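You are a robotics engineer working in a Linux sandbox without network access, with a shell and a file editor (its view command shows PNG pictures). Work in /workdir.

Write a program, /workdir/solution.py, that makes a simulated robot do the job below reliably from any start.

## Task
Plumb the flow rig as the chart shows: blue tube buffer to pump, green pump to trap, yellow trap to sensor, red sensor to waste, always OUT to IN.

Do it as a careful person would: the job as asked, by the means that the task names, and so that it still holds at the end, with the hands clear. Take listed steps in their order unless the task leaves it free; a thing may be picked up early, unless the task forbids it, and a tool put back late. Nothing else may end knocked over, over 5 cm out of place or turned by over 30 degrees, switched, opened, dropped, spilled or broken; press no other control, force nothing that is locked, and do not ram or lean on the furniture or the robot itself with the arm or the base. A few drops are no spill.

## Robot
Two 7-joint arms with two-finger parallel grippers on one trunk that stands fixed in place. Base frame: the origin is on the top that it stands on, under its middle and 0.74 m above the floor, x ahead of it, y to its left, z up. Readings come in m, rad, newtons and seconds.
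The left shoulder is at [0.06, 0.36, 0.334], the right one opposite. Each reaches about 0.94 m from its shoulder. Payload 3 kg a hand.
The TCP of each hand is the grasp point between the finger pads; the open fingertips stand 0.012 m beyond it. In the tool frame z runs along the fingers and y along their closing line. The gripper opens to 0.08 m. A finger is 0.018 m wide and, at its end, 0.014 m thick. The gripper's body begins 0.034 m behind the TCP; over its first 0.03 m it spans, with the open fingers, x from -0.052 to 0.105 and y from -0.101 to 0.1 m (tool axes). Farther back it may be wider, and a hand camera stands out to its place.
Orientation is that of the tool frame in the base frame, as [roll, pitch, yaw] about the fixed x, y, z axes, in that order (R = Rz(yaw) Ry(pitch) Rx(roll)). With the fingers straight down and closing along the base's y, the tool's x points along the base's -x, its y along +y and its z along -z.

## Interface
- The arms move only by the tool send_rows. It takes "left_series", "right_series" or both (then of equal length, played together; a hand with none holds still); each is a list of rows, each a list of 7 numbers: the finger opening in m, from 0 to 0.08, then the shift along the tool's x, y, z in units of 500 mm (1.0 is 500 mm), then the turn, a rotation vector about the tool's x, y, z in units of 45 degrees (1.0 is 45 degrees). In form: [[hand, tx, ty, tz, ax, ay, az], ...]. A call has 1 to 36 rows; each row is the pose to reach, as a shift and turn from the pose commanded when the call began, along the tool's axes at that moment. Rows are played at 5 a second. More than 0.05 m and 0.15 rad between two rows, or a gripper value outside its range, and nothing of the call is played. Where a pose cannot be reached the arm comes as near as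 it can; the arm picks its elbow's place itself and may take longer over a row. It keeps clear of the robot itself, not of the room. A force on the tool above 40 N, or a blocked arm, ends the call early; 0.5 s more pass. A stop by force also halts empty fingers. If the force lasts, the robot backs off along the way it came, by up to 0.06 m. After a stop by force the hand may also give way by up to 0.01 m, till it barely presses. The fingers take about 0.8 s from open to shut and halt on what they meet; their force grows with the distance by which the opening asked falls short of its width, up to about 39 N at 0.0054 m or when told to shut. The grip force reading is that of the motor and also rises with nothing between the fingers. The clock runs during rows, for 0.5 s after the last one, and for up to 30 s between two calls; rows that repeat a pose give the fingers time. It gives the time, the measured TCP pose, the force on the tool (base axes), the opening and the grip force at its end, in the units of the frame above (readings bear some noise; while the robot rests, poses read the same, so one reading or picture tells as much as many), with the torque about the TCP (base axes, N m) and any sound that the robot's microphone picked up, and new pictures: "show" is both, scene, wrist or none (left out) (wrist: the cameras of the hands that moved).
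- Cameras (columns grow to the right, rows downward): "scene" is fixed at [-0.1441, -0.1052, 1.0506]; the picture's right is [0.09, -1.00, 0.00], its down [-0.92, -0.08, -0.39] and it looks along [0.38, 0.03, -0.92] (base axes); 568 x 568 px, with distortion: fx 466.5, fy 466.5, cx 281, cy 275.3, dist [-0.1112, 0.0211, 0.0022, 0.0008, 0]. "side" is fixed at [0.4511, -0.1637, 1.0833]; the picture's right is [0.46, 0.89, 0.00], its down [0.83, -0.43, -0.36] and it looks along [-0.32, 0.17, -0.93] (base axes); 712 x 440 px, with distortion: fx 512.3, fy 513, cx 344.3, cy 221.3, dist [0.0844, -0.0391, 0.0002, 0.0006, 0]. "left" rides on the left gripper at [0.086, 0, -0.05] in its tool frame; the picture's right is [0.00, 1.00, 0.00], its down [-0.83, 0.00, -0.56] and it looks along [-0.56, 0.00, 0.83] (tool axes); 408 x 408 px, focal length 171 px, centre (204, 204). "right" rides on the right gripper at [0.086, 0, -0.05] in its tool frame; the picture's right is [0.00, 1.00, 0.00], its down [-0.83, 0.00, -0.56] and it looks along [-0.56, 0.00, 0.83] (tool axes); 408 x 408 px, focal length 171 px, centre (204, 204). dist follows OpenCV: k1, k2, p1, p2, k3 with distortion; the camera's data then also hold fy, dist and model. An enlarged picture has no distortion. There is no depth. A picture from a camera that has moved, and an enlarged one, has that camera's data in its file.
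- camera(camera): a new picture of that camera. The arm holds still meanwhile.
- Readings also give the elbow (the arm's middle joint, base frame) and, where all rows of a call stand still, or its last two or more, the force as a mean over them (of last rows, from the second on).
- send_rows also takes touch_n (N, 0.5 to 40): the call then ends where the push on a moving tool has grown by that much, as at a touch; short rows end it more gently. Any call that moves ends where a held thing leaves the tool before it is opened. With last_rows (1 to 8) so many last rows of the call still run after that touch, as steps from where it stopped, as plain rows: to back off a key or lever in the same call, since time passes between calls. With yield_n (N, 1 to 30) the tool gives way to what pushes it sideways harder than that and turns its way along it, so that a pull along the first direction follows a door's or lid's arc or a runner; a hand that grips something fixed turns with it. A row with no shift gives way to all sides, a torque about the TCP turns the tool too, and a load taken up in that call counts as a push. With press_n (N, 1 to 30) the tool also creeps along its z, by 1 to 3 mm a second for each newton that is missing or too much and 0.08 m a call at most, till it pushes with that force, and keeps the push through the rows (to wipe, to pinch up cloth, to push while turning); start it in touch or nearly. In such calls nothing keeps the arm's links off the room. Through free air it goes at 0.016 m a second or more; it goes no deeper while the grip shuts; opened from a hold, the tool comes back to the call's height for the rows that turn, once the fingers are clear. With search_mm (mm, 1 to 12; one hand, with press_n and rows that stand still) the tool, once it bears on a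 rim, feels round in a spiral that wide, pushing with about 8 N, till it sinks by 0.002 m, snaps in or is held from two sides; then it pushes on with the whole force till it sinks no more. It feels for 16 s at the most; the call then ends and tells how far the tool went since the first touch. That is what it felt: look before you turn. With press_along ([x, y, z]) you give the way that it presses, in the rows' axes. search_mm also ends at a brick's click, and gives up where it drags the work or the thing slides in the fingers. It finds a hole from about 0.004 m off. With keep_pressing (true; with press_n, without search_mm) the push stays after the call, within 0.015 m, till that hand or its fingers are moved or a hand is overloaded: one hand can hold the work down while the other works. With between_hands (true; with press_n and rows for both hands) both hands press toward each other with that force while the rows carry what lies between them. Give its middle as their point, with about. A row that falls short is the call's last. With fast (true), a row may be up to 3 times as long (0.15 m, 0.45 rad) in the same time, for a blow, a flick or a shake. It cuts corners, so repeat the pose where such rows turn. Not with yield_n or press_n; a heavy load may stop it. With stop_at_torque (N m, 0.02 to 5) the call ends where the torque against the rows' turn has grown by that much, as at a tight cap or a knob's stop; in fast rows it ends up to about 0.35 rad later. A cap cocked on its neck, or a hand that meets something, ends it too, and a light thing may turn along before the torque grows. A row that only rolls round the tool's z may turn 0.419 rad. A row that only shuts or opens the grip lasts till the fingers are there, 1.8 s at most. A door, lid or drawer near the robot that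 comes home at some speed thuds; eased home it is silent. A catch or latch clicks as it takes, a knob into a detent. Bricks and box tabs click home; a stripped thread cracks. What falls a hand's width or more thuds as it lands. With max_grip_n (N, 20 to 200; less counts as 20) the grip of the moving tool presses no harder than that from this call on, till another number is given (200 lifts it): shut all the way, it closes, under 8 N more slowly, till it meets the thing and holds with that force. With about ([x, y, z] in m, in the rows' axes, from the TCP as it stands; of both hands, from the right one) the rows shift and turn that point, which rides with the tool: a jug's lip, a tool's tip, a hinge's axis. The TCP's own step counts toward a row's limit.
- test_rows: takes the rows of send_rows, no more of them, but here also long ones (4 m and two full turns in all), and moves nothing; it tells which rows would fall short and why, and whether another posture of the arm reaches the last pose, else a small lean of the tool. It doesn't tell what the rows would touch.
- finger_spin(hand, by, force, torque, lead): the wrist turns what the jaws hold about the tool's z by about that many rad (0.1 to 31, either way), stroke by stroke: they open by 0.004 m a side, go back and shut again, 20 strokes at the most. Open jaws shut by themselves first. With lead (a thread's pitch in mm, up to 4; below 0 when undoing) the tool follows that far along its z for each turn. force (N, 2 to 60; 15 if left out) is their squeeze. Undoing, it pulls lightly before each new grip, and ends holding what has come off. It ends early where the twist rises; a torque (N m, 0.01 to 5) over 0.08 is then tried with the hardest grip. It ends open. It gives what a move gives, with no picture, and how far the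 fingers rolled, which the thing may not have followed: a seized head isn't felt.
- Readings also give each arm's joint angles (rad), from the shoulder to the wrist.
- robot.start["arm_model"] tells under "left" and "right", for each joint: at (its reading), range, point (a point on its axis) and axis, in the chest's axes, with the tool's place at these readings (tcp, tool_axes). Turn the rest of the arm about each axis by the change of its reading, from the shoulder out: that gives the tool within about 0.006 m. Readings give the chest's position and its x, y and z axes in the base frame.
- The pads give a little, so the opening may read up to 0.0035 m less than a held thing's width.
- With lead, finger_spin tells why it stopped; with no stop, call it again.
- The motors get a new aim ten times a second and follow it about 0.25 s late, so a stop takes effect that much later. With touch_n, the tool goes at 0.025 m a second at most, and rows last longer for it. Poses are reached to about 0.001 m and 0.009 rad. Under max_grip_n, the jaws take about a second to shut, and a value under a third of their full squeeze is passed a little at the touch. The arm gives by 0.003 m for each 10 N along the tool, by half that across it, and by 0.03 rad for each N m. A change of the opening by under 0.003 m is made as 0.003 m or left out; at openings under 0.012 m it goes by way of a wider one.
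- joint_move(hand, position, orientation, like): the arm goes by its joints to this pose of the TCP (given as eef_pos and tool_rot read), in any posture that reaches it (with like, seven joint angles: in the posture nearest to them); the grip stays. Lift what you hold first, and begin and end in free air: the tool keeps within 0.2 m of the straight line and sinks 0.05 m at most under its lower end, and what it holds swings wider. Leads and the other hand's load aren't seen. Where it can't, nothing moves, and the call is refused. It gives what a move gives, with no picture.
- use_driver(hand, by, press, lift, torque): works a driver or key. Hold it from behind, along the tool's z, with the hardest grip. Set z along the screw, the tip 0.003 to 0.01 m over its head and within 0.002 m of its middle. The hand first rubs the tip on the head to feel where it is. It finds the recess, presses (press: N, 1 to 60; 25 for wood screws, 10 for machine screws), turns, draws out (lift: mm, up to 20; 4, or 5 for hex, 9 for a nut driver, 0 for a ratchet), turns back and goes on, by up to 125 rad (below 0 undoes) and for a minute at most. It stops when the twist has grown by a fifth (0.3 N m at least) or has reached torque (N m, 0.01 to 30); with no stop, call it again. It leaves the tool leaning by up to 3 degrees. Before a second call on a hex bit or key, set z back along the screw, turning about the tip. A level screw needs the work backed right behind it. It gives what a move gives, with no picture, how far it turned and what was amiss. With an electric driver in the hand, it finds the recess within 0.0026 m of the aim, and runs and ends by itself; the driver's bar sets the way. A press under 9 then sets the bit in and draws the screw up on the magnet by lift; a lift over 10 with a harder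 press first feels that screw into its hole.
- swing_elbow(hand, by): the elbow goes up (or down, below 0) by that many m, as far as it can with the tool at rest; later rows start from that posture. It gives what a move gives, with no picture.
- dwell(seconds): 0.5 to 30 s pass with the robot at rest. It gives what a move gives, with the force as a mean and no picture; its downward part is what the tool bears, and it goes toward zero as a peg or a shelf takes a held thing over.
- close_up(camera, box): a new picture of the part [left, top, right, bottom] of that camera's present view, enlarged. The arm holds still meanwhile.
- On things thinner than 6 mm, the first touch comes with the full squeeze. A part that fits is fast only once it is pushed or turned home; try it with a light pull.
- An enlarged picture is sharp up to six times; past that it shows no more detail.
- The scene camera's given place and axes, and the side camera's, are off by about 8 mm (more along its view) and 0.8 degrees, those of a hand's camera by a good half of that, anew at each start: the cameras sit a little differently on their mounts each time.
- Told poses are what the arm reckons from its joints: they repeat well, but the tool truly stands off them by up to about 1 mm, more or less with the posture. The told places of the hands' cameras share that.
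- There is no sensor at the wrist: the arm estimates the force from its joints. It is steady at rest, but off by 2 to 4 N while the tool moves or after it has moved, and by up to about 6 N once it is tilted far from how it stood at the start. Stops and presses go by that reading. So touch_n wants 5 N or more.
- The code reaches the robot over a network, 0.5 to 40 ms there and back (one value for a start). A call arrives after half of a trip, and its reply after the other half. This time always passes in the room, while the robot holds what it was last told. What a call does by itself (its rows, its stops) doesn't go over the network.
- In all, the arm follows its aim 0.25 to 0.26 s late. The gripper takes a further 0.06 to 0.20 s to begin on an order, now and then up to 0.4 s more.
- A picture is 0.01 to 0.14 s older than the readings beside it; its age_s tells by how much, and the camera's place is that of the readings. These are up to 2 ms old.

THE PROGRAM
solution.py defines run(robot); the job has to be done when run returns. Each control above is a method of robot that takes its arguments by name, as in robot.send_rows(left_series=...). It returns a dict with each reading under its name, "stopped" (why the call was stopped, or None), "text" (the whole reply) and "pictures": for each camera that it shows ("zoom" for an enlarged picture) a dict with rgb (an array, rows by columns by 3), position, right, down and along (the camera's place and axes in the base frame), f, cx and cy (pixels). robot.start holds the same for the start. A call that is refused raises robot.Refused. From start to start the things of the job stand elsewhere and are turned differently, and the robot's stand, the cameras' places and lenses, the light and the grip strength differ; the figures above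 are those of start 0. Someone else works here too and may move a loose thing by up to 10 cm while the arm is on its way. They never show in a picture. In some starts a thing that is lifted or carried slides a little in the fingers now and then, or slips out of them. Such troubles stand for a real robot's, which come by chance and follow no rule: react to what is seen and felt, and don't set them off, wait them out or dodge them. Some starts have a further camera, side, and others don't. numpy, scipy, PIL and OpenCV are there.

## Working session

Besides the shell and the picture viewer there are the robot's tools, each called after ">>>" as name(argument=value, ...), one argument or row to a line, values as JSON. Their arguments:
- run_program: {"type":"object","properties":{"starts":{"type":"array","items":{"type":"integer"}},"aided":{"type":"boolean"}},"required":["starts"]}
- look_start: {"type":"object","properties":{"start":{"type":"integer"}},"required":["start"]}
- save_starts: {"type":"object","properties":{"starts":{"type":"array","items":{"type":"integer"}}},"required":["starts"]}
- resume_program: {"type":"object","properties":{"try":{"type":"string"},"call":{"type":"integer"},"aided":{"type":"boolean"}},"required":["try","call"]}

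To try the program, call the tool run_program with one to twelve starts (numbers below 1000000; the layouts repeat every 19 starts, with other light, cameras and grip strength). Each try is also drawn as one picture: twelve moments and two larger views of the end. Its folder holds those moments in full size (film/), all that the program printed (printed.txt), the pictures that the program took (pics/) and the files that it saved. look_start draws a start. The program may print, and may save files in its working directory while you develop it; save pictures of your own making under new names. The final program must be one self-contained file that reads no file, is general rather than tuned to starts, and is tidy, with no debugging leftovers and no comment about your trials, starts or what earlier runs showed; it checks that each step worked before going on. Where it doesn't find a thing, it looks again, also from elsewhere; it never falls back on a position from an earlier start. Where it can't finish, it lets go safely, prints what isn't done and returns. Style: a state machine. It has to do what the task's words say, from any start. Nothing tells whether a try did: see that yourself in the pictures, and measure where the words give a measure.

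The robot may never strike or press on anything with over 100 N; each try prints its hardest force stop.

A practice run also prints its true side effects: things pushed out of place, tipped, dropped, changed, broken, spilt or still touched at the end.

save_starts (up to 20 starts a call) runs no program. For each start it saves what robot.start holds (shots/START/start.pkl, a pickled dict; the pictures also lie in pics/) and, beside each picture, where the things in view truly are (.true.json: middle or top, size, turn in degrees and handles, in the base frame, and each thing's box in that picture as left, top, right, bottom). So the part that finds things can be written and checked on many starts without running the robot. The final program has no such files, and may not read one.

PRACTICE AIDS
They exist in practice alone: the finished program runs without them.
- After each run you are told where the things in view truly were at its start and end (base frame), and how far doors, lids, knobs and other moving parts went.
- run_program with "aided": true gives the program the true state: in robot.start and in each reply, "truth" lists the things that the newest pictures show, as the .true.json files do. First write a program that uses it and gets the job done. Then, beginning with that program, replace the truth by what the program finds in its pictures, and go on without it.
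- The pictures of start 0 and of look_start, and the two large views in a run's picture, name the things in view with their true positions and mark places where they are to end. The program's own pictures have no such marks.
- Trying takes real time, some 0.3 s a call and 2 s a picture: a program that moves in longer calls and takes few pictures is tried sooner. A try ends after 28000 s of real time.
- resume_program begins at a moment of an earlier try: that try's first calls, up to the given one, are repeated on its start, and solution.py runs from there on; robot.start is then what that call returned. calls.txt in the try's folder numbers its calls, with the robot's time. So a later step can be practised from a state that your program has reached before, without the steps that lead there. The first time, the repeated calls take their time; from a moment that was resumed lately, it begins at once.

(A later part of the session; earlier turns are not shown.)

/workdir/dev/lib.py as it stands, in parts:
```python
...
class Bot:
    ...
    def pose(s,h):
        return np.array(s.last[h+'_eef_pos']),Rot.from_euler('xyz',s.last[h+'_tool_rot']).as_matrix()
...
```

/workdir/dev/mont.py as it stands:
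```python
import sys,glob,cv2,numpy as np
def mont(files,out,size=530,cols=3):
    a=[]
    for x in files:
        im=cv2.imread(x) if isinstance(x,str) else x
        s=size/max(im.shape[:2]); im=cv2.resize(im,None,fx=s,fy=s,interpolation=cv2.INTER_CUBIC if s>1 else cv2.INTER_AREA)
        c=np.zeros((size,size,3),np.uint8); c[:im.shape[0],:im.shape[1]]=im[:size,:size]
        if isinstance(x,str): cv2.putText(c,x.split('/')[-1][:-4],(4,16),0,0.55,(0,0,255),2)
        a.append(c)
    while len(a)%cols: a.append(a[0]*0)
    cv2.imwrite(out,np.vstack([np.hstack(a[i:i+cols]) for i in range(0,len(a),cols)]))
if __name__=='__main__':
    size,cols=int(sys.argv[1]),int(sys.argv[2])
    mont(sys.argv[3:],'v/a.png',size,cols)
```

View /workdir/v/a.png

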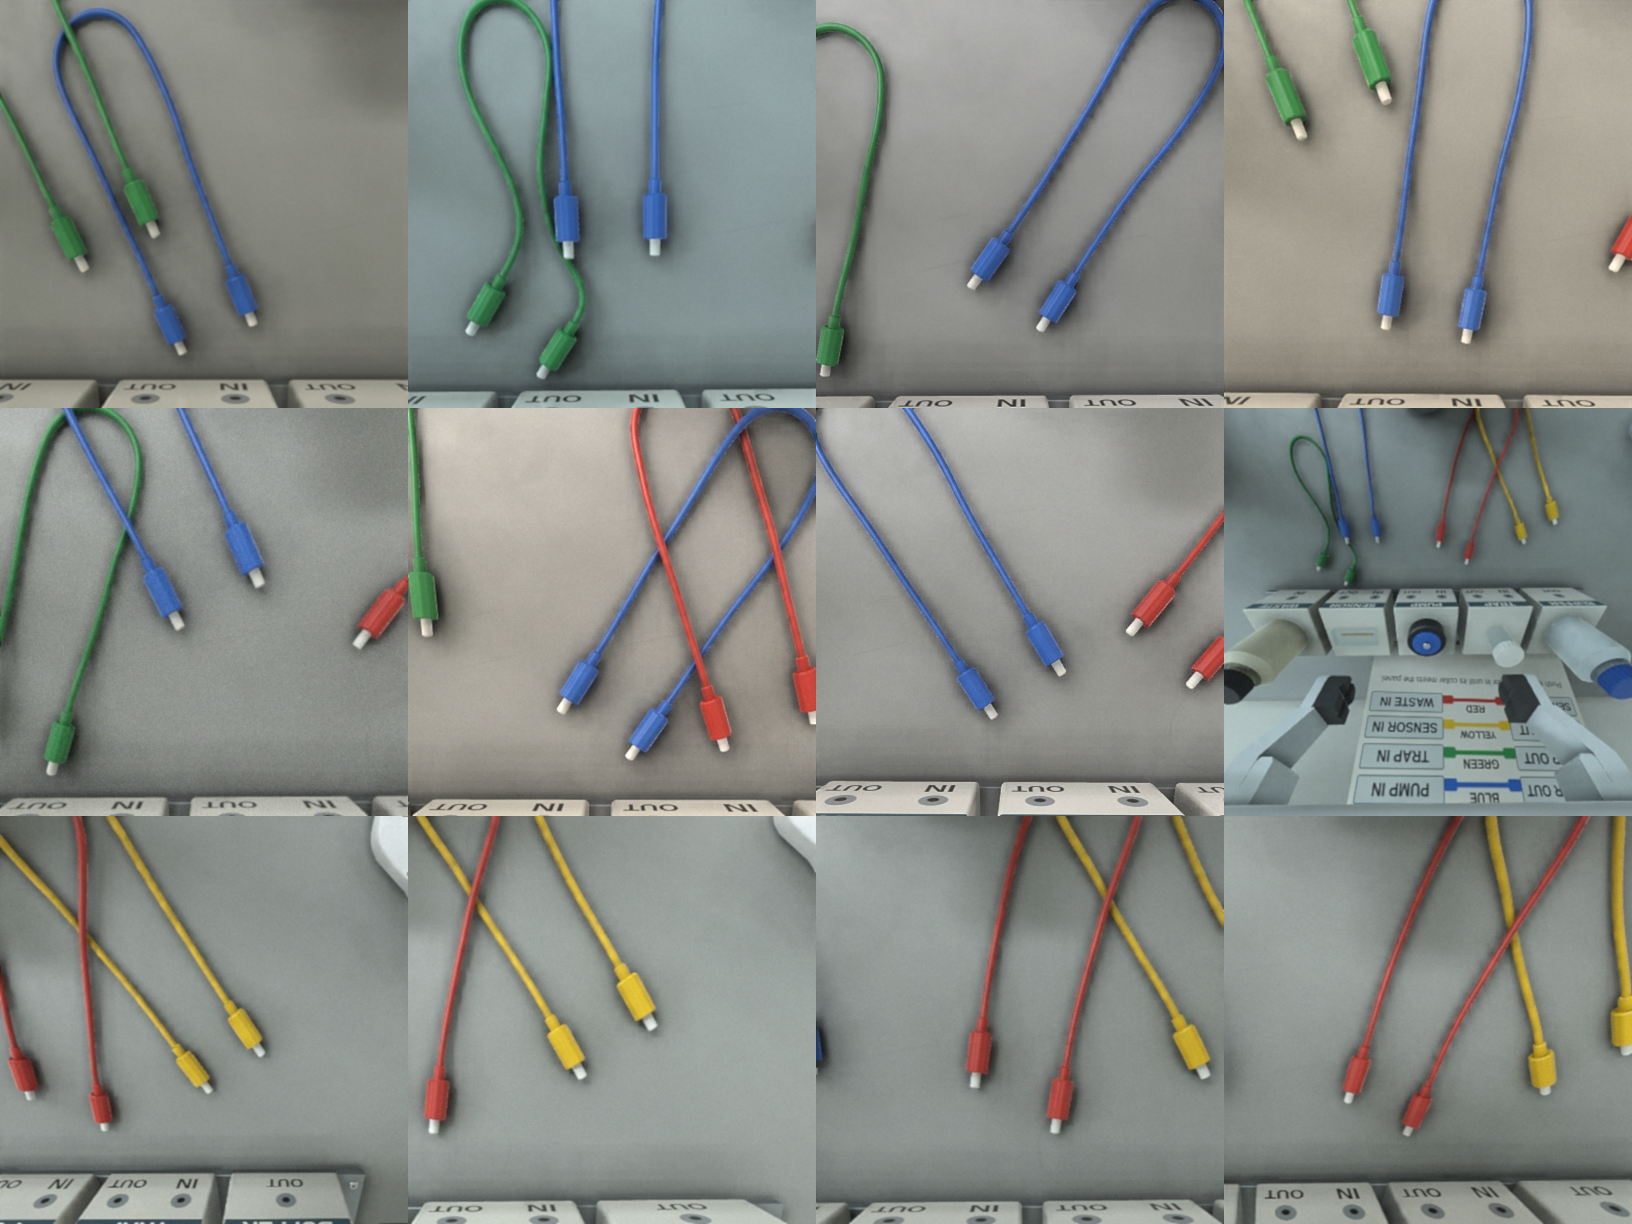

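```bash
cd /workdir; python3 - <<'E'
import sys; sys.path.insert(0,'dev')
import pickle,numpy as np,cv2
from mont import mont
import colorsys
H=np.zeros((400,720,3),np.float32)
for s in (3,6,10,15,11,2,9):
    L=pickle.load(open(f'runs/012_start{s}/log.pkl','rb'))
    for p in L:
        im=cv2.GaussianBlur(p['rgb'].astype(np.float32),(0,0),0.8)+1
        ch=im/im.sum(2,keepdims=True); ok=(im.sum(2)>150)&(im.max(2)<245)
        g=np.median(ch[ok],0)*3
        hsv=cv2.cvtColor(im/g/255,cv2.COLOR_RGB2HSV)
        m=hsv[...,2]>0.12
        np.add.at(H,((hsv[...,1][m]*399).astype(int),(hsv[...,0][m]*2).astype(int)%720,0),1)
    print(s,g)
im=np.log1p(H[...,0]); im=(im/im.max()*400).clip(0,255).astype(np.uint8)
im=cv2.applyColorMap(im,cv2.COLORMAP_INFERNO)
for h in range(0,360,30): cv2.putText(im,str(h),(h*2,395),0,0.4,(255,255,255)); cv2.line(im,(h*2,0),(h*2,400),(90,90,90))
for k in range(1,10): cv2.line(im,(0,k*40),(720,k*40),(90,90,90))
L=pickle.load(open('runs/007_start0/log.pkl','rb'))
print([(i,p['cam'],p['tag']) for i,p in enumerate(L)])
mont([p['rgb'][...,::-1] for p in L],'v/a.png',300,5)
a=cv2.imread('v/a.png'); b=np.zeros((400,a.shape[1],3),np.uint8); b[:,:720]=im
cv2.imwrite('v/a.png',np.vstack([b,a]))
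E
```

```text
3 [1.0703707  1.0157906  0.91344345]
6 [0.980987   1.0266405  0.99137324]
10 [1.0316725 1.0032388 0.9654634]
15 [0.9891899  1.0235798  0.98582894]
11 [0.9472237 1.0213568 1.032612 ]
2 [1.0454471  1.0022997  0.95142627]
9 [1.0057087 1.0102198 0.9832556]
[(0, 'right', ''), (1, 'right', ''), (2, 'right', ''), (3, 'right', ''), (4, 'right', ''), (5, 'right', ''), (6, 'right', ''), (7, 'right', ''), (8, 'right', ''), (9, 'right', '')]
```

View /workdir/v/a.png

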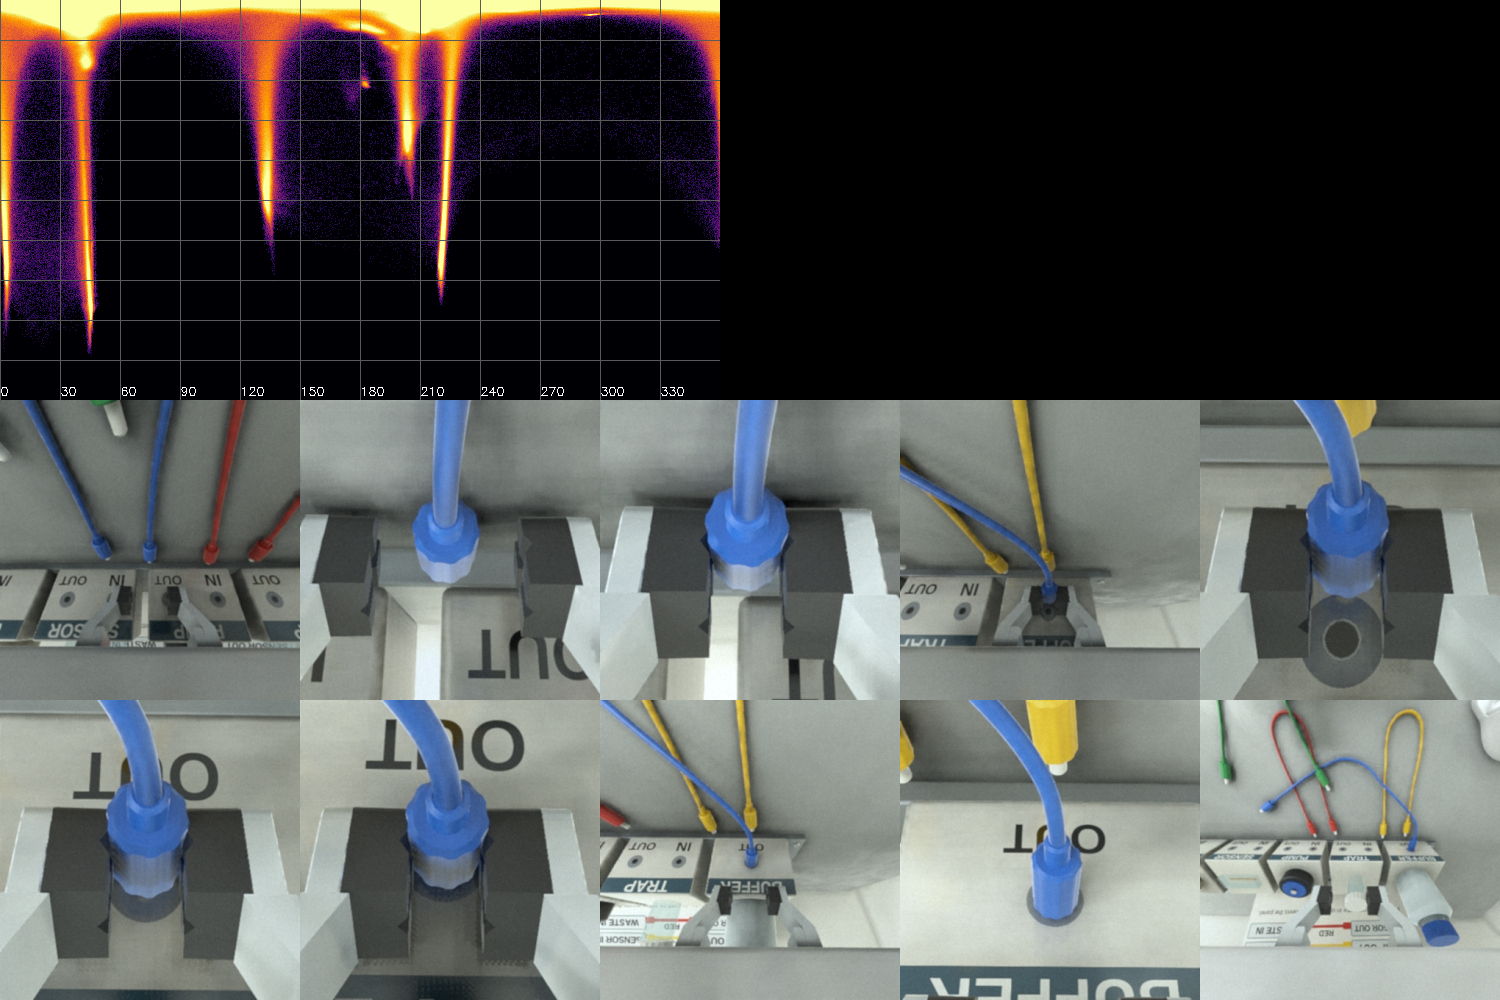

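```bash
mkdir -p /workdir/src; cd /workdir; cat > src/a_model.py <<'E'
"""Plumb the flow rig: plug both ends of four coloured tubes into their ports, OUT before IN.

The program is a state machine (class Plumber). Each hand's camera is first calibrated on the
rig's ports. Then each connector is looked for, measured from three sides, gripped by its collar
(after being laid out afresh if it lies badly), carried to its port and pressed in until it snaps.
Lengths are in metres and angles in degrees, in the base frame unless a comment says otherwise.
"""
import itertools
from dataclasses import dataclass, field

import cv2
import numpy as np
from scipy.optimize import least_squares, linear_sum_assignment
from scipy.spatial.transform import Rotation

# The job: the colour of each tube, the module whose OUT it leaves and the one whose IN it enters.
JOB = (("blue", "BUFFER", "PUMP"), ("green", "PUMP", "TRAP"),
       ("yellow", "TRAP", "SENSOR"), ("red", "SENSOR", "WASTE"))

# The build of the rig. Its frame: x into the panel, y along it to the left, z up from the table.
MODULES = ("BUFFER", "TRAP", "PUMP", "SENSOR", "WASTE")
MODULE_PITCH, MODULE_WIDTH, MODULE_DEPTH, MODULE_HEIGHT = 0.112, 0.096, 0.095, 0.085
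MODULE_TOPS = {"BUFFER": (0.031, 0.182), "TRAP": (0.017, 0.135), "PUMP": (0.033, 0.114),
               "SENSOR": (0.033, 0.100), "WASTE": (0.031, 0.182)}  # radius and height
PORT_OFFSETS = {"IN": 0.026, "OUT": -0.026}
PORT_HEIGHT, PORT_HOLE, PORT_RING = 0.047, 0.0034, 0.0082
BAND_HEIGHT = 0.0745

# A connector along its axis, from its middle: (rear, front, radius) of each part.
COLLAR, RELIEF, NOSE = (-0.013, 0.011, 0.0065), (-0.021, -0.013, 0.0035), (0.011, 0.021, 0.003)
TUBE_RADIUS = 0.0023

# Paints after white balance: hue, its tolerance, and the saturations of "none" and "all".
PAINTS = {"blue": (226, 14, 0.20, 0.48), "green": (132, 30, 0.12, 0.32),
          "yellow": (46, 18, 0.30, 0.58), "red": (0, 20, 0.26, 0.54)}
BAND_PAINT = (200, 16, 0.10, 0.25)

UP = np.array([0.0, 0.0, 1.0])


def unit(vector):
    return vector / np.linalg.norm(vector, axis=-1, keepdims=True)


def wrap(angle):
    return (angle + 180.0) % 360.0 - 180.0


def grid(*ranges):
    """All combinations of the values in the ranges, along a new last axis."""
    return np.stack(np.meshgrid(*ranges, indexing="ij"), axis=-1)


def attitude(yaw=0.0, pitch=0.0, roll=0.0):
    """The axes (as columns) of a thing that points along +x, turned left, nose up and rolled."""
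    return Rotation.from_euler("ZYX", [yaw, -pitch, roll], degrees=True).as_matrix()


def tool_axes(yaw=0.0, tilt=0.0, roll=0.0):
    """Fingers down and the camera behind them; a positive tilt points the fingers forward."""
    return attitude(yaw, tilt, roll) @ np.diag([-1.0, 1.0, -1.0])


def heading_of(direction):
    return np.degrees(np.arctan2(direction[1], direction[0]))


def pitch_of(direction):
    return np.degrees(np.arcsin(np.clip(direction[2], -1.0, 1.0)))


@dataclass(frozen=True)
class Port:
    """A port of the rig and the colour that belongs in it."""
    colour: str
    module: str
    kind: str

    def __str__(self):
        return f"{self.colour} tube in {self.module} {self.kind}"


PORTS = [Port(colour, module, kind) for colour, source, sink in JOB
         for module, kind in ((source, "OUT"), (sink, "IN"))]


@dataclass
class Connector:
    centre: np.ndarray
    axis: np.ndarray  # from the tube to the nose
    quality: float = 1.0

    def at(self, along):
        return self.centre + np.multiply.outer(along, self.axis)


class Rig:
    """Where the rig stands: the middle of its panel's foot, and its turn."""

    def __init__(self, x, y, z, yaw):
        self.pose = np.array([x, y, z, yaw])
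        self.origin, self.yaw, self.axes = self.pose[:3], yaw, attitude(yaw)
        self.inward = self.axes[:, 0]

    def to_base(self, points):
        return self.origin + np.asarray(points) @ self.axes.T

    def to_rig(self, points):
        return (np.asarray(points) - self.origin) @ self.axes

    @staticmethod
    def module_y(module):
        return MODULE_PITCH * ((len(MODULES) - 1) / 2 - MODULES.index(module))

    @classmethod
    def port_y(cls, port):
        return cls.module_y(port.module) + PORT_OFFSETS[port.kind]

    def mouth(self, port):
        return self.to_base([0.0, self.port_y(port), PORT_HEIGHT])

    def seat(self, port):
        """A connector that is home in this port."""
        return Connector(self.mouth(port) - COLLAR[1] * self.inward, self.inward)

    def clearance(self, points, plugged):
        """The least distance of the points from the rig and from the plugged connectors."""
        half = self.module_y(MODULES[0]) + MODULE_PITCH / 2
        blocks = [(MODULE_DEPTH / 2, 0.0, MODULE_DEPTH / 2, half, MODULE_HEIGHT)]
        blocks += [(0.045, self.module_y(module), radius, radius, height)
                   for module, (radius, height) in MODULE_TOPS.items()]
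        reach = (COLLAR[1] - RELIEF[0]) / 2
        blocks += [(-reach, self.port_y(port), reach, COLLAR[2], PORT_HEIGHT + COLLAR[2])
                   for port in plugged]
        blocks, local = np.array(blocks), self.to_rig(points)[:, None]
        beside = np.maximum(np.abs(local[..., :2] - blocks[:, :2]) - blocks[:, 2:4], 0.0)
        above = np.maximum(local[..., 2] - blocks[:, 4], 0.0)
        return float(np.sqrt(((beside ** 2).sum(-1) + above ** 2).min()))


E
cat > src/b_see.py <<'E'
# ---------------------------------------------------------------------------------------------
# Seeing
# ---------------------------------------------------------------------------------------------

class View:
    """A picture of a hand's camera, with that camera's place corrected for its mount."""

    def __init__(self, picture, tool, mount, white):
        self.rgb = np.asarray(picture["rgb"], np.float32) / (255.0 * np.float32(white))
        self.grey = self.rgb.mean(axis=2)
        self.hsv = cv2.cvtColor(cv2.GaussianBlur(self.rgb, (0, 0), 0.7) + 0.01, cv2.COLOR_RGB2HSV)
        self.paints = {colour: self.paint(*spec) for colour, spec in PAINTS.items()}
        self.focal = picture["f"]
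        self.middle = np.array([picture["cx"], picture["cy"]]) - 0.5
        self.tool = tool
        self.told_origin = np.array(picture["position"])
        self.told_axes = np.array([picture["right"], picture["down"], picture["along"]])
        self.remount(mount)

    def remount(self, mount):
        """mount: the camera's shift and turn (rad) from its told place, in the tool's axes."""
        self.origin = self.told_origin + self.tool @ mount[:3]
        self.axes = self.told_axes @ Rotation.from_rotvec(self.tool @ mount[3:]).as_matrix().T

    def paint(self, hue, tolerance, none, full):
        near = np.clip((tolerance - np.abs(wrap(self.hsv[..., 0] - hue))) / 5.0 + 0.5, 0, 1)
        return near * np.clip((self.hsv[..., 1] - none) / (full - none), 0, 1)

    def other_paints(self, colour):
        return np.max([paint for name, paint in self.paints.items() if name != colour], axis=0)

    def project(self, points):
        local = (points - self.origin) @ self.axes.T
        return self.middle + self.focal * local[..., :2] / np.maximum(local[..., 2:], 1e-3)

    def rays(self, pixels):
        flat = (pixels - self.middle) / self.focal
        return np.concatenate([flat, np.ones_like(flat[..., :1])], axis=-1) @ self.axes

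    def pixel_size(self, points):
        return (points - self.origin) @ self.axes[2] / self.focal

    def shows(self, point, margin=0):
        pixel = self.project(point)
        return bool(np.all(pixel > margin) and np.all(pixel < len(self.grey) - 1 - margin))

    def sample(self, image, points, outside=0.0):
        """The image's values where a two-dimensional array of points appears."""
        where = np.clip(self.project(points), -1e4, 1e4).astype(np.float32)
        return cv2.remap(image, where, None, cv2.INTER_LINEAR, borderValue=outside)


def white_of(picture):
    """The colour cast of a camera, from a picture that shows mostly grey and white things."""
    rgb = cv2.blur(np.asarray(picture["rgb"], np.float32), (5, 5)).reshape(-1, 3)
    rgb = rgb[(rgb.min(axis=1) > 30) & (rgb.max(axis=1) < 245)]
    return np.median(rgb / rgb.mean(axis=1, keepdims=True), axis=0) if len(rgb) else np.ones(3)


def find_rig(view):
    """The rig's rough place, by the row of name bands on its panel; None if it isn't seen."""
    band = cv2.GaussianBlur(view.paint(*BAND_PAINT), (0, 0), 1.0)
    middles = np.array([Rig.module_y(module) for module in MODULES])
    across = (middles[:, None] + MODULE_WIDTH * np.array([-0.45, -0.2, 0.2, 0.45])).ravel()
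    beyond = (middles[0] + MODULE_WIDTH / 2 + np.array([0.008, 0.02])) * [[1], [-1]]
    between = np.r_[middles[1:] + MODULE_PITCH / 2, beyond.ravel()]
    groups = [(1.0, grid([0.0], across, [BAND_HEIGHT])),
              (-0.5, grid([0.0], across, [BAND_HEIGHT - 0.018])),
              (-0.5, grid([0.006], across, [MODULE_HEIGHT])),
              (-0.5, grid([0.0], between, [BAND_HEIGHT]))]
    places = grid(np.arange(0.18, 0.42, 0.003), np.arange(-0.18, 0.18, 0.004), [0.0])
    places = places.reshape(-1, 1, 3)
    best, found = 0.2, None
    for yaw in np.arange(-20.0, 20.1, 1.0):
        score = sum(weight * view.sample(band, places + points.reshape(-1, 3) @ attitude(yaw).T)
                    .mean(axis=1) for weight, points in groups)
        if score.max() > best:
            best, found = score.max(), Rig(*places[score.argmax(), 0], yaw)
    return found


def match_ports(view, rig, slack):
    """The pixels of the empty ports that the view shows within slack of their expected places."""
    step, half = 0.0004, 27
    radius = step * np.linalg.norm(grid(*[np.arange(-half, half + 1)] * 2), axis=-1)
    model = np.select([radius < PORT_HOLE, radius < PORT_RING], [0.2, 0.6], 1.0)
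    model = cv2.GaussianBlur(model.astype(np.float32), (0, 0), 1.2)
    reach = int(slack / step)
    span = step * np.arange(-half - reach, half + reach + 1)
    patch = grid([0.0], span, span)[0] @ rig.axes.T
    scores = {port: cv2.matchTemplate(view.sample(view.grey, rig.mouth(port) + patch), model,
                                      cv2.TM_CCOEFF_NORMED)
              for port in PORTS if view.shows(rig.mouth(port))}
    matches = {}
    for port, score in scores.items():
        i, j = np.unravel_index(score.argmax(), score.shape)
        if score[i, j] < 0.85 or min(i, j) < 1 or max(i, j) >= 2 * reach:
            continue
        fine = [0.5 * (a - c) / min(a - 2 * b + c, -1e-9)
                for a, b, c in (score[i - 1:i + 2, j], score[i, j - 1:j + 2])]
        shift = step * (np.array([i, j]) + fine - reach)
        matches[port] = view.project(rig.mouth(port) + rig.axes[:, 1:] @ shift)
    return matches


def calibrate(views, rig):
    """The camera's mount and the rig's place that best explain the ports in all the views.

    Returns None if too few ports are seen or if they don't agree."""
    state = np.r_[np.zeros(6), rig.pose]
    spread = np.array([0.005] * 3 + [0.008] * 3 + [0.05, 0.05, 0.001, 10.0])
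    expected = state.copy()

    def errors(guess):
        placed, parts = Rig(*guess[6:]), [0.2 * (guess - expected) / spread]
        for view, found in zip(views, matches):
            view.remount(guess[:6])
            for port, pixel in found.items():
                mouth = placed.mouth(port)
                parts.append((view.project(mouth) - pixel) * view.pixel_size(mouth) * 1000)
        return np.concatenate(parts)

    for slack in (0.024, 0.008, 0.003):
        matches = [match_ports(view, Rig(*state[6:]), slack) for view in views]
        if sum(len(found) >= 2 for found in matches) < 3:
            return None
        state = least_squares(errors, state, loss="soft_l1", f_scale=0.3, x_scale=spread).x
        miss = np.abs(errors(state)[len(state):])
    return (state[:6], Rig(*state[6:])) if np.median(miss) < 0.5 else None


def outline_distance(view, connector, pixels):
    """How far the pixels lie outside the outline of the connector's coloured parts."""
    side = unit(np.cross(connector.axis, UP + [1e-3, 0.0, 0.0]))
    turn = np.linspace(0, 2 * np.pi, 20, endpoint=False)[:, None]
    ring = np.cos(turn) * side + np.sin(turn) * np.cross(connector.axis, side)
    distances = []
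    for rear, front, radius in (COLLAR, RELIEF, (RELIEF[0] - 0.008, RELIEF[0], TUBE_RADIUS)):
        rims = view.project(connector.at([rear, front])[:, None] + radius * ring).reshape(-1, 2)
        hull = rims[cv2.convexHull(rims.astype(np.float32), returnPoints=False)[:, 0]]
        edges = np.roll(hull, -1, axis=0) - hull + 1e-9
        normals = unit(edges[:, ::-1] * [1, -1])
        distances.append((pixels @ normals.T - (hull * normals).sum(axis=1)).max(axis=1))
    return np.min(distances, axis=0)


def fit_connector(views, colour, guess, spread, rounds=2):
    """Move a guessed connector till its outline covers its colour in all the views.

    spread: how far it may be off along its axis, sideways, upward, in heading and in pitch."""
    frame = attitude(heading_of(guess.axis), pitch_of(guess.axis))
    spread, state = np.array(spread, float), np.zeros(5)
    views = [view for view in views if view.shows(guess.centre, 5)]

    def moved(change):
        change = change * spread
        return Connector(guess.centre + frame @ change[:3], frame @ attitude(*change[3:])[:, 0])

    def cover(connector, view, pixels):
        millimetres = outline_distance(view, connector, pixels) * view.pixel_size(guess.centre)
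        return 0.5 - 0.5 * np.tanh(millimetres / 0.0006)

    def errors(change):
        connector = moved(change)
        return np.concatenate([change] + [(cover(connector, view, pixels) - seen) * weight
                                          for view, pixels, seen, weight in patches])

    if not views:
        return Connector(guess.centre, guess.axis, 0.0)
    for _ in range(rounds):
        patches, connector = [], moved(state)
        for view in views:
            size = view.pixel_size(guess.centre)
            pixels = view.project(connector.centre) + grid(
                *[np.arange(-0.026, 0.026, 0.0006) / size] * 2).reshape(-1, 2)
            keep = (outline_distance(view, connector, pixels) * size < 0.004) & np.all(
                (pixels > 0) & (pixels < len(view.grey) - 1), axis=1)
            where = pixels[None, keep].astype(np.float32)
            seen, other = (cv2.remap(image, where, None, cv2.INTER_LINEAR)[0]
                           for image in (view.paints[colour], view.other_paints(colour)))
            patches.append((view, pixels[keep], seen, 1.0 - other))
        state = least_squares(errors, state, loss="soft_l1", f_scale=0.5, max_nfev=15).x
    connector, overlaps = moved(state), []
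    for view, pixels, seen, weight in patches:
        model = cover(connector, view, pixels)
        overlaps.append((np.minimum(model, seen) * weight).sum()
                        / max((np.maximum(model, seen) * weight).sum(), 1.0))
    connector.quality = float(np.mean(overlaps))
    return connector


def connector_stencil(heading, step):
    """Weights that favour a connector with that heading on a map of one colour."""
    span = step * np.arange(-int(0.028 / step), int(0.028 / step) + 1)
    along, side, _ = np.moveaxis(grid(span, span, [0.0])[:, :, 0] @ attitude(heading), -1, 0)
    side = np.abs(side)
    beside = (along > COLLAR[0] + 0.001) & (along < COLLAR[1] - 0.001)
    behind = (along > RELIEF[0] - 0.005) & (along < COLLAR[0] - 0.002)
    ahead = (along > COLLAR[1] + 0.002) & (along < COLLAR[1] + 0.007)
    parts = ((0.5, beside & (side < 0.003)), (0.4, beside & (side > 0.003) & (side < 0.0058)),
             (0.1, behind & (side < 0.002)), (-0.4, beside & (side > 0.0085) & (side < 0.011)),
             (-0.3, behind & (side > 0.0055) & (side < 0.009)), (-0.3, ahead & (side < 0.004)))
    return sum(weight * part / part.sum() for weight, part in parts).astype(np.float32)


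def spot_connectors(views, colour, rig, y_range, heights, least):
    """Rough places of the connectors of one colour in front of the rig, the likeliest first."""
    step = 0.0012
    xs, ys = np.arange(-rig.origin[0] - 0.02, 0.0, step), np.arange(*y_range, step)
    headings = np.arange(0.0, 360.0, 15.0)
    stencils = [connector_stencil(heading, step) for heading in headings]
    others = [view.other_paints(colour) for view in views]
    best = np.zeros((len(xs), len(ys)), np.float32)
    best_height, best_heading = best.copy(), best.copy()
    for height in heights:
        points = rig.to_base(grid(xs, ys, [height])[:, :, 0])
        own = np.array([view.sample(view.paints[colour], points) for view in views])
        hidden = np.array([view.sample(other, points, 1.0) for view, other in zip(views, others)])
        solid = np.minimum((own + 0.8 * hidden).min(axis=0), own.max(axis=0) + 0.4 * hidden.min(0))
        if not solid.any():
            continue
        for heading, stencil in zip(headings, stencils):
            score = cv2.filter2D(solid, -1, stencil, borderType=cv2.BORDER_CONSTANT) - height
            better = score > best
            best[better], best_height[better], best_heading[better] = score[better], height, heading
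    found = []
    while best.max() > least and len(found) < 5:
        i, j = np.unravel_index(best.argmax(), best.shape)
        found.append(Connector(rig.to_base([xs[i], ys[j], best_height[i, j]]),
                               attitude(rig.yaw + best_heading[i, j])[:, 0], float(best[i, j])))
        cv2.circle(best, (int(j), int(i)), int(0.013 / step), 0.0, -1)
    return found


def measure_connectors(views, colour, rig, near):
    """The connectors of one colour near a place, measured in several views."""
    y = rig.to_rig(near)[1]
    heights = (0.0065, 0.011, 0.017, 0.024, 0.032, 0.040, PORT_HEIGHT)
    found = []
    for rough in spot_connectors(views, colour, rig, (y - 0.12, y + 0.12), heights, 0.5):
        fits = [fit_connector(views, colour, Connector(rough.centre, sign * rough.axis),
                              (0.005, 0.005, 0.005, 15, 15)) for sign in (1, -1)]
        found.append(max(fits, key=lambda fit: fit.quality))
    kept = []
    for fit in sorted(found, key=lambda fit: -fit.quality):
        if fit.quality > 0.65 and all(np.linalg.norm(fit.centre - k.centre) > 0.011 for k in kept):
            kept.append(fit)
    return kept[:2]


def tube_points(views, colour, rig):
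    """Points (x, y, z, radius) on the middle line of a tube, as the first view shows it."""
    ridges, gaps = [], []
    for view in views:
        depth = cv2.distanceTransform((view.paints[colour] > 0.5).astype(np.uint8), cv2.DIST_L2, 5)
        ridge = (depth > 1.5) & (depth > cv2.dilate(depth, np.ones((5, 5))) - 0.8)
        gap = cv2.distanceTransform((~ridge).astype(np.uint8), cv2.DIST_L2, 5)
        ridges.append((ridge, depth))
        gaps.append(np.where(view.other_paints(colour) > 0.5, np.minimum(gap, 2.5), gap))
    first, (ridge, depth) = views[0], ridges[0]
    rows, columns = np.nonzero(ridge)
    rays = first.rays(np.stack([columns, rows], axis=1).astype(float))
    down = rays[:, 2] < -0.2
    rays, widths = rays[down][:20000], depth[rows, columns][down][:20000]
    if not len(rays):
        return np.zeros((0, 4))
    heights = np.arange(TUBE_RADIUS, 0.08, 0.001)
    points = first.origin + rays[:, None] * ((heights - first.origin[2]) / rays[:, 2:])[..., None]
    miss = sum(np.minimum(view.sample(gap, points, 3.5), 8.0)
               for view, gap in zip(views[1:], gaps[1:])) / max(len(views) - 1, 1)
    level = (miss + 25.0 * heights).argmin(axis=1)
    index = np.arange(len(level))
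    points, miss = points[index, level], miss[index, level]
    radii = np.clip(widths * first.pixel_size(points), TUBE_RADIUS, COLLAR[2])
    cloud = np.c_[points, radii][(miss < 4.0) & (rig.to_rig(points)[:, 0] < 0.0)]
    _, cell = np.unique(np.round(cloud[:, :2] / 0.002), axis=0, return_inverse=True)
    cell = cell.ravel()
    return np.array([np.median(cloud[cell == k], axis=0) for k in np.unique(cell)]).reshape(-1, 4)


def trace_tube(connector, cloud, length=0.13, step=0.006):
    """Follow a tube back from its connector: a list of (distance, point, way to the connector)."""
    point, way, trace = connector.at(RELIEF[0]), -connector.axis, []
    for distance in np.arange(-RELIEF[0] + step, length, step):
        ahead = point + step * way
        near = cloud[np.linalg.norm((cloud[:, :3] - ahead) * [1, 1, 0.4], axis=1) < 0.0045, :3]
        if len(near):
            way = unit(way + unit(np.median(near, axis=0) - point))
            point = point + step * way
            trace.append((distance, point, -way))
        elif distance - (trace[-1][0] if trace else -RELIEF[0]) > 3.5 * step:
            break
        else:
            point = ahead
    return trace


E
cat > dev/t_see.py <<'E'
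import sys,pickle,time; sys.path.insert(0,'dev')
exec(open('src/a_model.py').read()+open('src/b_see.py').read())
from mont import mont
np.set_printoptions(precision=1,suppress=True,linewidth=170)
ims=[]
for s in (3,6,10,15,11,2,9):
    L=pickle.load(open(f'runs/012_start{s}/log.pkl','rb'))
    for h in ('left','right') if s==6 else ('left',):
        P=[p for p in L if p['cam']==h]; w=white_of(P[0])
        V=[View(p,p['poses'][h][1],np.zeros(6),w) for p in P]
        t=time.time(); rig=find_rig(V[0]); t1=time.time()
        m,r=calibrate(V[1:5],rig); print(s,h,rig.pose*[1e3,1e3,1e3,1],r.pose*[1e3,1e3,1e3,1],m*1000,round(t1-t,1),round(time.time()-t1,1))
        for v in V: v.remount(m)
        for k in (5,8):
            col=P[k]['tag'].split()[1]; T=[t for t in P[k+1]['truth'] if t['name']==col+' connector']
            t=time.time(); rough=spot_connectors(V[:1],col,r,(-0.36,0.36),(0.0065,),0.3); t1=time.time()
            vs=[V[k+1],V[k],V[k+2]]
            C=measure_connectors(vs,col,r,rough[0].centre); t2=time.time()
            cl={c:tube_points(vs,c,r) for c in PAINTS}
            print('   ',col,[round(c.quality,2) for c in rough],'t',round(t1-t,1),round(t2-t1,1),round(time.time()-t2,1))
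            for c in C:
                tt=min(T,key=lambda t:np.linalg.norm(t['centre']-c.centre))
                print('      ',(c.centre-tt['centre'])*1000,'z',round(c.centre[2]*1000,1),round(wrap(heading_of(c.axis)-tt['yaw']-90),1),round(pitch_of(c.axis)-tt['tilt']+90,1),round(c.quality,2))
            im=P[k+1]['rgb'].copy()
            for c,pts in cl.items():
                for q in pts:
                    cv2.circle(im,tuple(int(a) for a in vs[0].project(q[:3])),1,[int(a) for a in cv2.applyColorMap(np.uint8([[min(q[2]/0.02,1)*255]]),cv2.COLORMAP_BONE)[0,0]],-1)
            for c in C:
                for d,q,_ in trace_tube(c,cl[col]): cv2.circle(im,tuple(int(a) for a in vs[0].project(q)),5,(255,0,255),1)
            ims.append(im[...,::-1])
mont(ims,'v/a.png',408,4)
E
python3 dev/t_see.py
```

```text
Traceback (most recent call last):
  File "/workdir/dev/t_see.py", line 12, in <module>
    m,r=calibrate(V[1:5],rig); print(s,h,rig.pose*[1e3,1e3,1e3,1],r.pose*[1e3,1e3,1e3,1],m*1000,round(t1-t,1),round(time.time()-t1,1))
        ~~~~~~~~~^^^^^^^^^^^^
  File "<string>", line 250, in calibrate
AttributeError: 'NoneType' object has no attribute 'pose'
```

```bash
cd /workdir; cat > dev/t1.py <<'E'
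import sys,pickle,time; sys.path.insert(0,'dev')
exec(open('src/a_model.py').read()+open('src/b_see.py').read())
from mont import mont
ims=[]
for s in (3,6,10,11):
    L=pickle.load(open(f'runs/012_start{s}/log.pkl','rb'))
    p=L[0]; v=View(p,p['poses']['left'][1],np.zeros(6),white_of(p))
    ims+=[cv2.resize((v.rgb[...,::-1]*255).clip(0,255).astype(np.uint8)[140:240],None,fx=2,fy=2),cv2.resize(cv2.cvtColor((v.paint(*BAND_PAINT)*255).astype(np.uint8),cv2.COLOR_GRAY2BGR)[140:240],None,fx=2,fy=2)]
cv2.imwrite('v/a.png',np.vstack([np.hstack(ims[i:i+2]) for i in range(0,8,2)]))
E
python3 dev/t1.py
```

```text
(no output)
```

View /workdir/v/a.png

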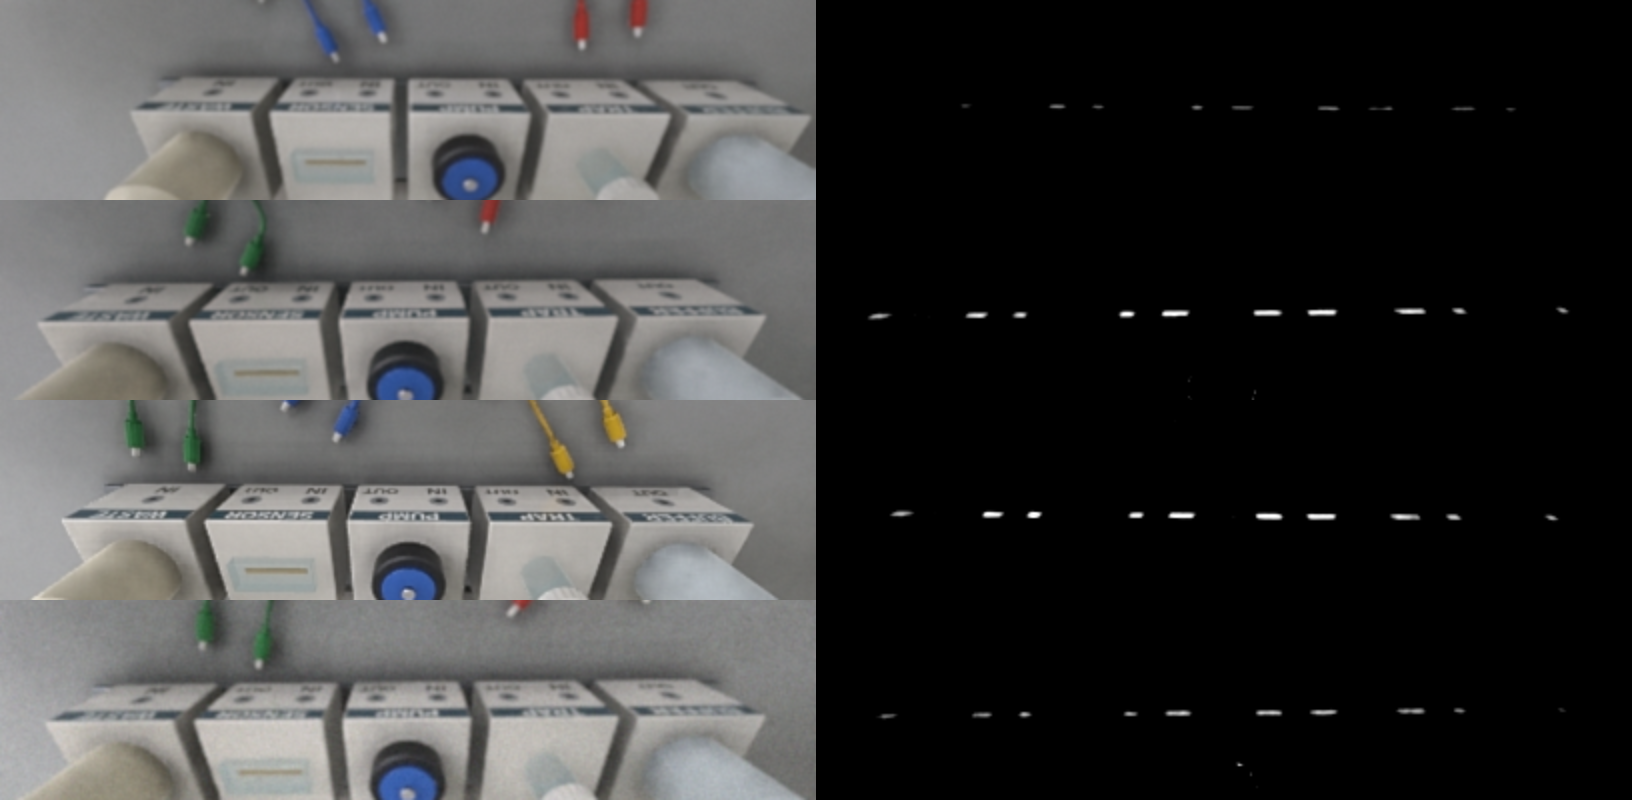

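```bash
cd /workdir; python3 - <<'E'
s=open('src/b_see.py').read()
a=s.index('def find_rig'); b=s.index('def match_ports')
s=s[:a]+'''def find_rig(view):
    """The rig's rough place, by the light and dark pattern of its front; None if it isn't seen."""
    grey = cv2.GaussianBlur(view.grey, (0, 0), 1.0)
    middles = np.array([Rig.module_y(module) for module in MODULES])
    across = (middles[:, None] + MODULE_WIDTH * np.array([-0.42, 0.0, 0.42])).ravel()
    ends = (middles[0] + MODULE_WIDTH / 2 + 0.012) * np.array([1, -1])
    groups = [(1.0, grid([0.0], across, [0.058])), (1.0, grid([0.007], across, [MODULE_HEIGHT])),
              (1.0, grid([0.0], middles, [0.02, 0.035])), (0.4, grid([0.0], across, [BAND_HEIGHT])),
              (0.3, grid([0.0], middles[1:] + MODULE_PITCH / 2, [0.04, 0.06, 0.08])),
              (0.5, grid([0.0], [Rig.port_y(port) for port in PORTS], [PORT_HEIGHT])),
              (0.6, grid([0.0], ends, [0.04, 0.06, 0.08])), (0.6, grid([-0.01], middles, [0.0]))]
    points = np.concatenate([group.reshape(-1, 3) for _, group in groups])
    light = np.concatenate([np.full(group.size // 3, value) for value, group in groups])
    light = unit(light - light.mean())
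    places = grid(np.arange(0.18, 0.42, 0.003), np.arange(-0.18, 0.18, 0.004), [0.0])
    places = places.reshape(-1, 1, 3)
    best, found = 0.6, None
    for yaw in np.arange(-20.0, 20.1, 1.0):
        seen = view.sample(grey, places + points @ attitude(yaw).T, float(grey.mean()))
        seen -= seen.mean(axis=1, keepdims=True)
        score = seen @ light / (np.linalg.norm(seen, axis=1) + 0.02)
        if score.max() > best:
            best, found = score.max(), Rig(*places[score.argmax(), 0], yaw)
    print(best)
    return found


'''+s[b:]
open('src/b_see.py','w').write(s)
s=open('src/a_model.py').read().replace('BAND_PAINT = (200, 16, 0.10, 0.25)\n','')
open('src/a_model.py','w').write(s)
E
python3 dev/t_see.py
```

```text
0.6960534147995452
3 left [276.  48.   0.   0.] [279.4  50.6  -0.5  -0. ] [ 3.4  0.6 -9.4  2.3 -6.1 -2.6] 1.2 0.2
    green [0.89, 0.89, 0.62, 0.59, 0.41] t 0.2 3.4 0.0
       [ 0.3  1.1 -2. ] z 5.0 -0.2 0.0 0.93
       [-0.2  0.7 -1.4] z 5.6 -0.2 -1.0 0.92
    blue [0.88, 0.87, 0.64, 0.62, 0.4] t 0.2 3.2 0.0
       [ 0.1  0.5 -2.1] z 4.9 -0.1 -0.2 0.94
       [ 0.4  0.3 -2.1] z 4.9 0.1 0.8 0.92
0.7932107896834585
6 left [279.  -4.   0.   1.] [279.3   0.7   0.   -0.1] [-2.3  1.6  6.7 -5.8 -6.3  6.3] 1.1 0.2
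    green [0.93, 0.92, 0.71, 0.7, 0.42] t 0.2 3.4 0.0
       [-1.3  0.7 -0.2] z 6.8 0.2 -0.5 0.89
       [-0.4  1.1 -0.3] z 6.7 1.0 -0.1 0.87
    blue [0.96, 0.95, 0.66, 0.64, 0.43] t 0.2 3.2 0.0
       [-0.5  0.9 -0.8] z 6.2 -0.1 -0.6 0.94
       [-1.   1.1 -0.8] z 6.2 0.3 -1.1 0.92
0.7116282261020173
6 right [279.   0.   0.   0.] [280.4   0.3  -0.8   0.1] [ 0.5  1.2 -7.7 -0.8  6.1  7.4] 1.1 0.1
    yellow [0.97, 0.96, 0.71, 0.7, 0.48] t 0.2 3.6 0.0
       [ 0.5 -0.3 -2.2] z 4.8 0.3 0.1 0.9
       [ 0.4 -0.4 -2.5] z 4.5 0.4 0.1 0.89
    red [0.88, 0.87, 0.63, 0.61, 0.45] t 0.2 3.3 0.0
       [ 0.7 -0.1 -2.1] z 4.9 0.7 -0.7 0.92
       [ 1.3 -0.1 -2.2] z 4.8 0.3 -0.7 0.92
0.8200007093294831
10 left [285.   0.   0.   0.] [280.1   1.5  -0.2   0.6] [ 5.3  0.8 -4.6  7.9 12.6 -2.5] 1.1 0.1
    green [0.92, 0.89, 0.67, 0.65, 0.4] t 0.2 3.3 0.0
       [0.1 1.2 0.5] z 7.5 -0.4 -1.7 0.92
       [ 0.   1.2 -0.1] z 6.9 -0.0 -0.6 0.91
    blue [0.94, 0.92, 0.69, 0.65, 0.43] t 0.2 3.4 0.0
       [-0.   1.3 -0.4] z 6.6 0.5 -0.4 0.9
       [-0.2  0.9 -1.2] z 5.8 -0.4 -0.2 0.9
0.8188171079809881
15 left [285.   0.   0.   0.] [279.9   0.3  -0.1  -0.1] [ 0.4 -2.9  4.6 -1.2  2.7 -0.2] 1.1 0.1
    green [0.92, 0.91, 0.62, 0.59, 0.47] t 0.2 3.5 0.0
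       [ 0.6  0.4 -2.8] z 4.2 0.1 -1.0 0.93
       [-0.7  0.2 -2.6] z 4.4 0.0 -1.1 0.92
    blue [0.9, 0.89, 0.65, 0.65, 0.42] t 0.2 3.1 0.0
       [ 0.4  0.3 -2. ] z 5.0 -0.1 -0.8 0.93
       [ 0.3 -0.2 -1.9] z 5.1 -0.3 -0.9 0.93
0.7814901503921912
11 left [279.   0.   0.   1.] [279.5  -1.5  -0.8  -0.4] [-3.  -1.   4.8 -6.8  3.8 11.4] 1.1 0.1
    green [0.91, 0.91, 0.66, 0.63, 0.41] t 0.2 3.1 0.0
       [-0.8 -0.8 -1.6] z 5.4 -0.4 -1.6 0.92
       [-0.4 -1.  -1.2] z 5.8 -0.3 -0.6 0.91
    blue [0.94, 0.94, 0.66, 0.62, 0.47] t 0.2 3.3 0.0
       [-0.9 -1.  -1.4] z 5.6 -0.5 -1.3 0.94
       [-0.5 -0.6 -1.1] z 5.9 -0.8 -0.4 0.94
0.8095125697598794
2 left [282.   0.   0.   0.] [279.4  -0.2   0.4  -0.1] [-3.2 -1.4  3.8 -3.7  9.1  2. ] 1.0 0.1
    green [0.97, 0.97, 0.65, 0.64, 0.42] t 0.2 3.9 0.0
       [-0.7 -0.1 -0.7] z 6.3 0.3 -1.0 0.94
       [ 0.1 -0.1 -0.7] z 6.3 0.3 -1.7 0.93
    blue [0.95, 0.92, 0.67, 0.65, 0.47] t 0.2 3.4 0.0
       [-0.1 -0.5  0.2] z 6.2 -0.2 -1.0 0.91
       [-0.5 -0.2  0.5] z 6.5 -0.1 -0.8 0.91
0.7828266519260091
9 left [273.  -8.   0.   0.] [279.3  -0.9  -0.6  -0.2] [ -1.6   1.9  -5.8 -10.4 -14.7  -1.8] 1.1 0.1
    green [0.92, 0.9, 0.63, 0.63, 0.4] t 0.2 3.4 0.0
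       [ 0.9 -1.5 -5.3] z 1.7 1.1 0.2 0.9
       [ 0.4 -0.8 -4.7] z 2.3 0.6 0.0 0.9
    blue [0.95, 0.95, 0.65, 0.63, 0.47] t 0.2 3.3 0.0
       [ 0.5 -0.4 -2.1] z 4.9 -0.5 -0.4 0.93
       [ 0.4 -0.4 -2.3] z 4.7 -0.4 -0.4 0.91
```

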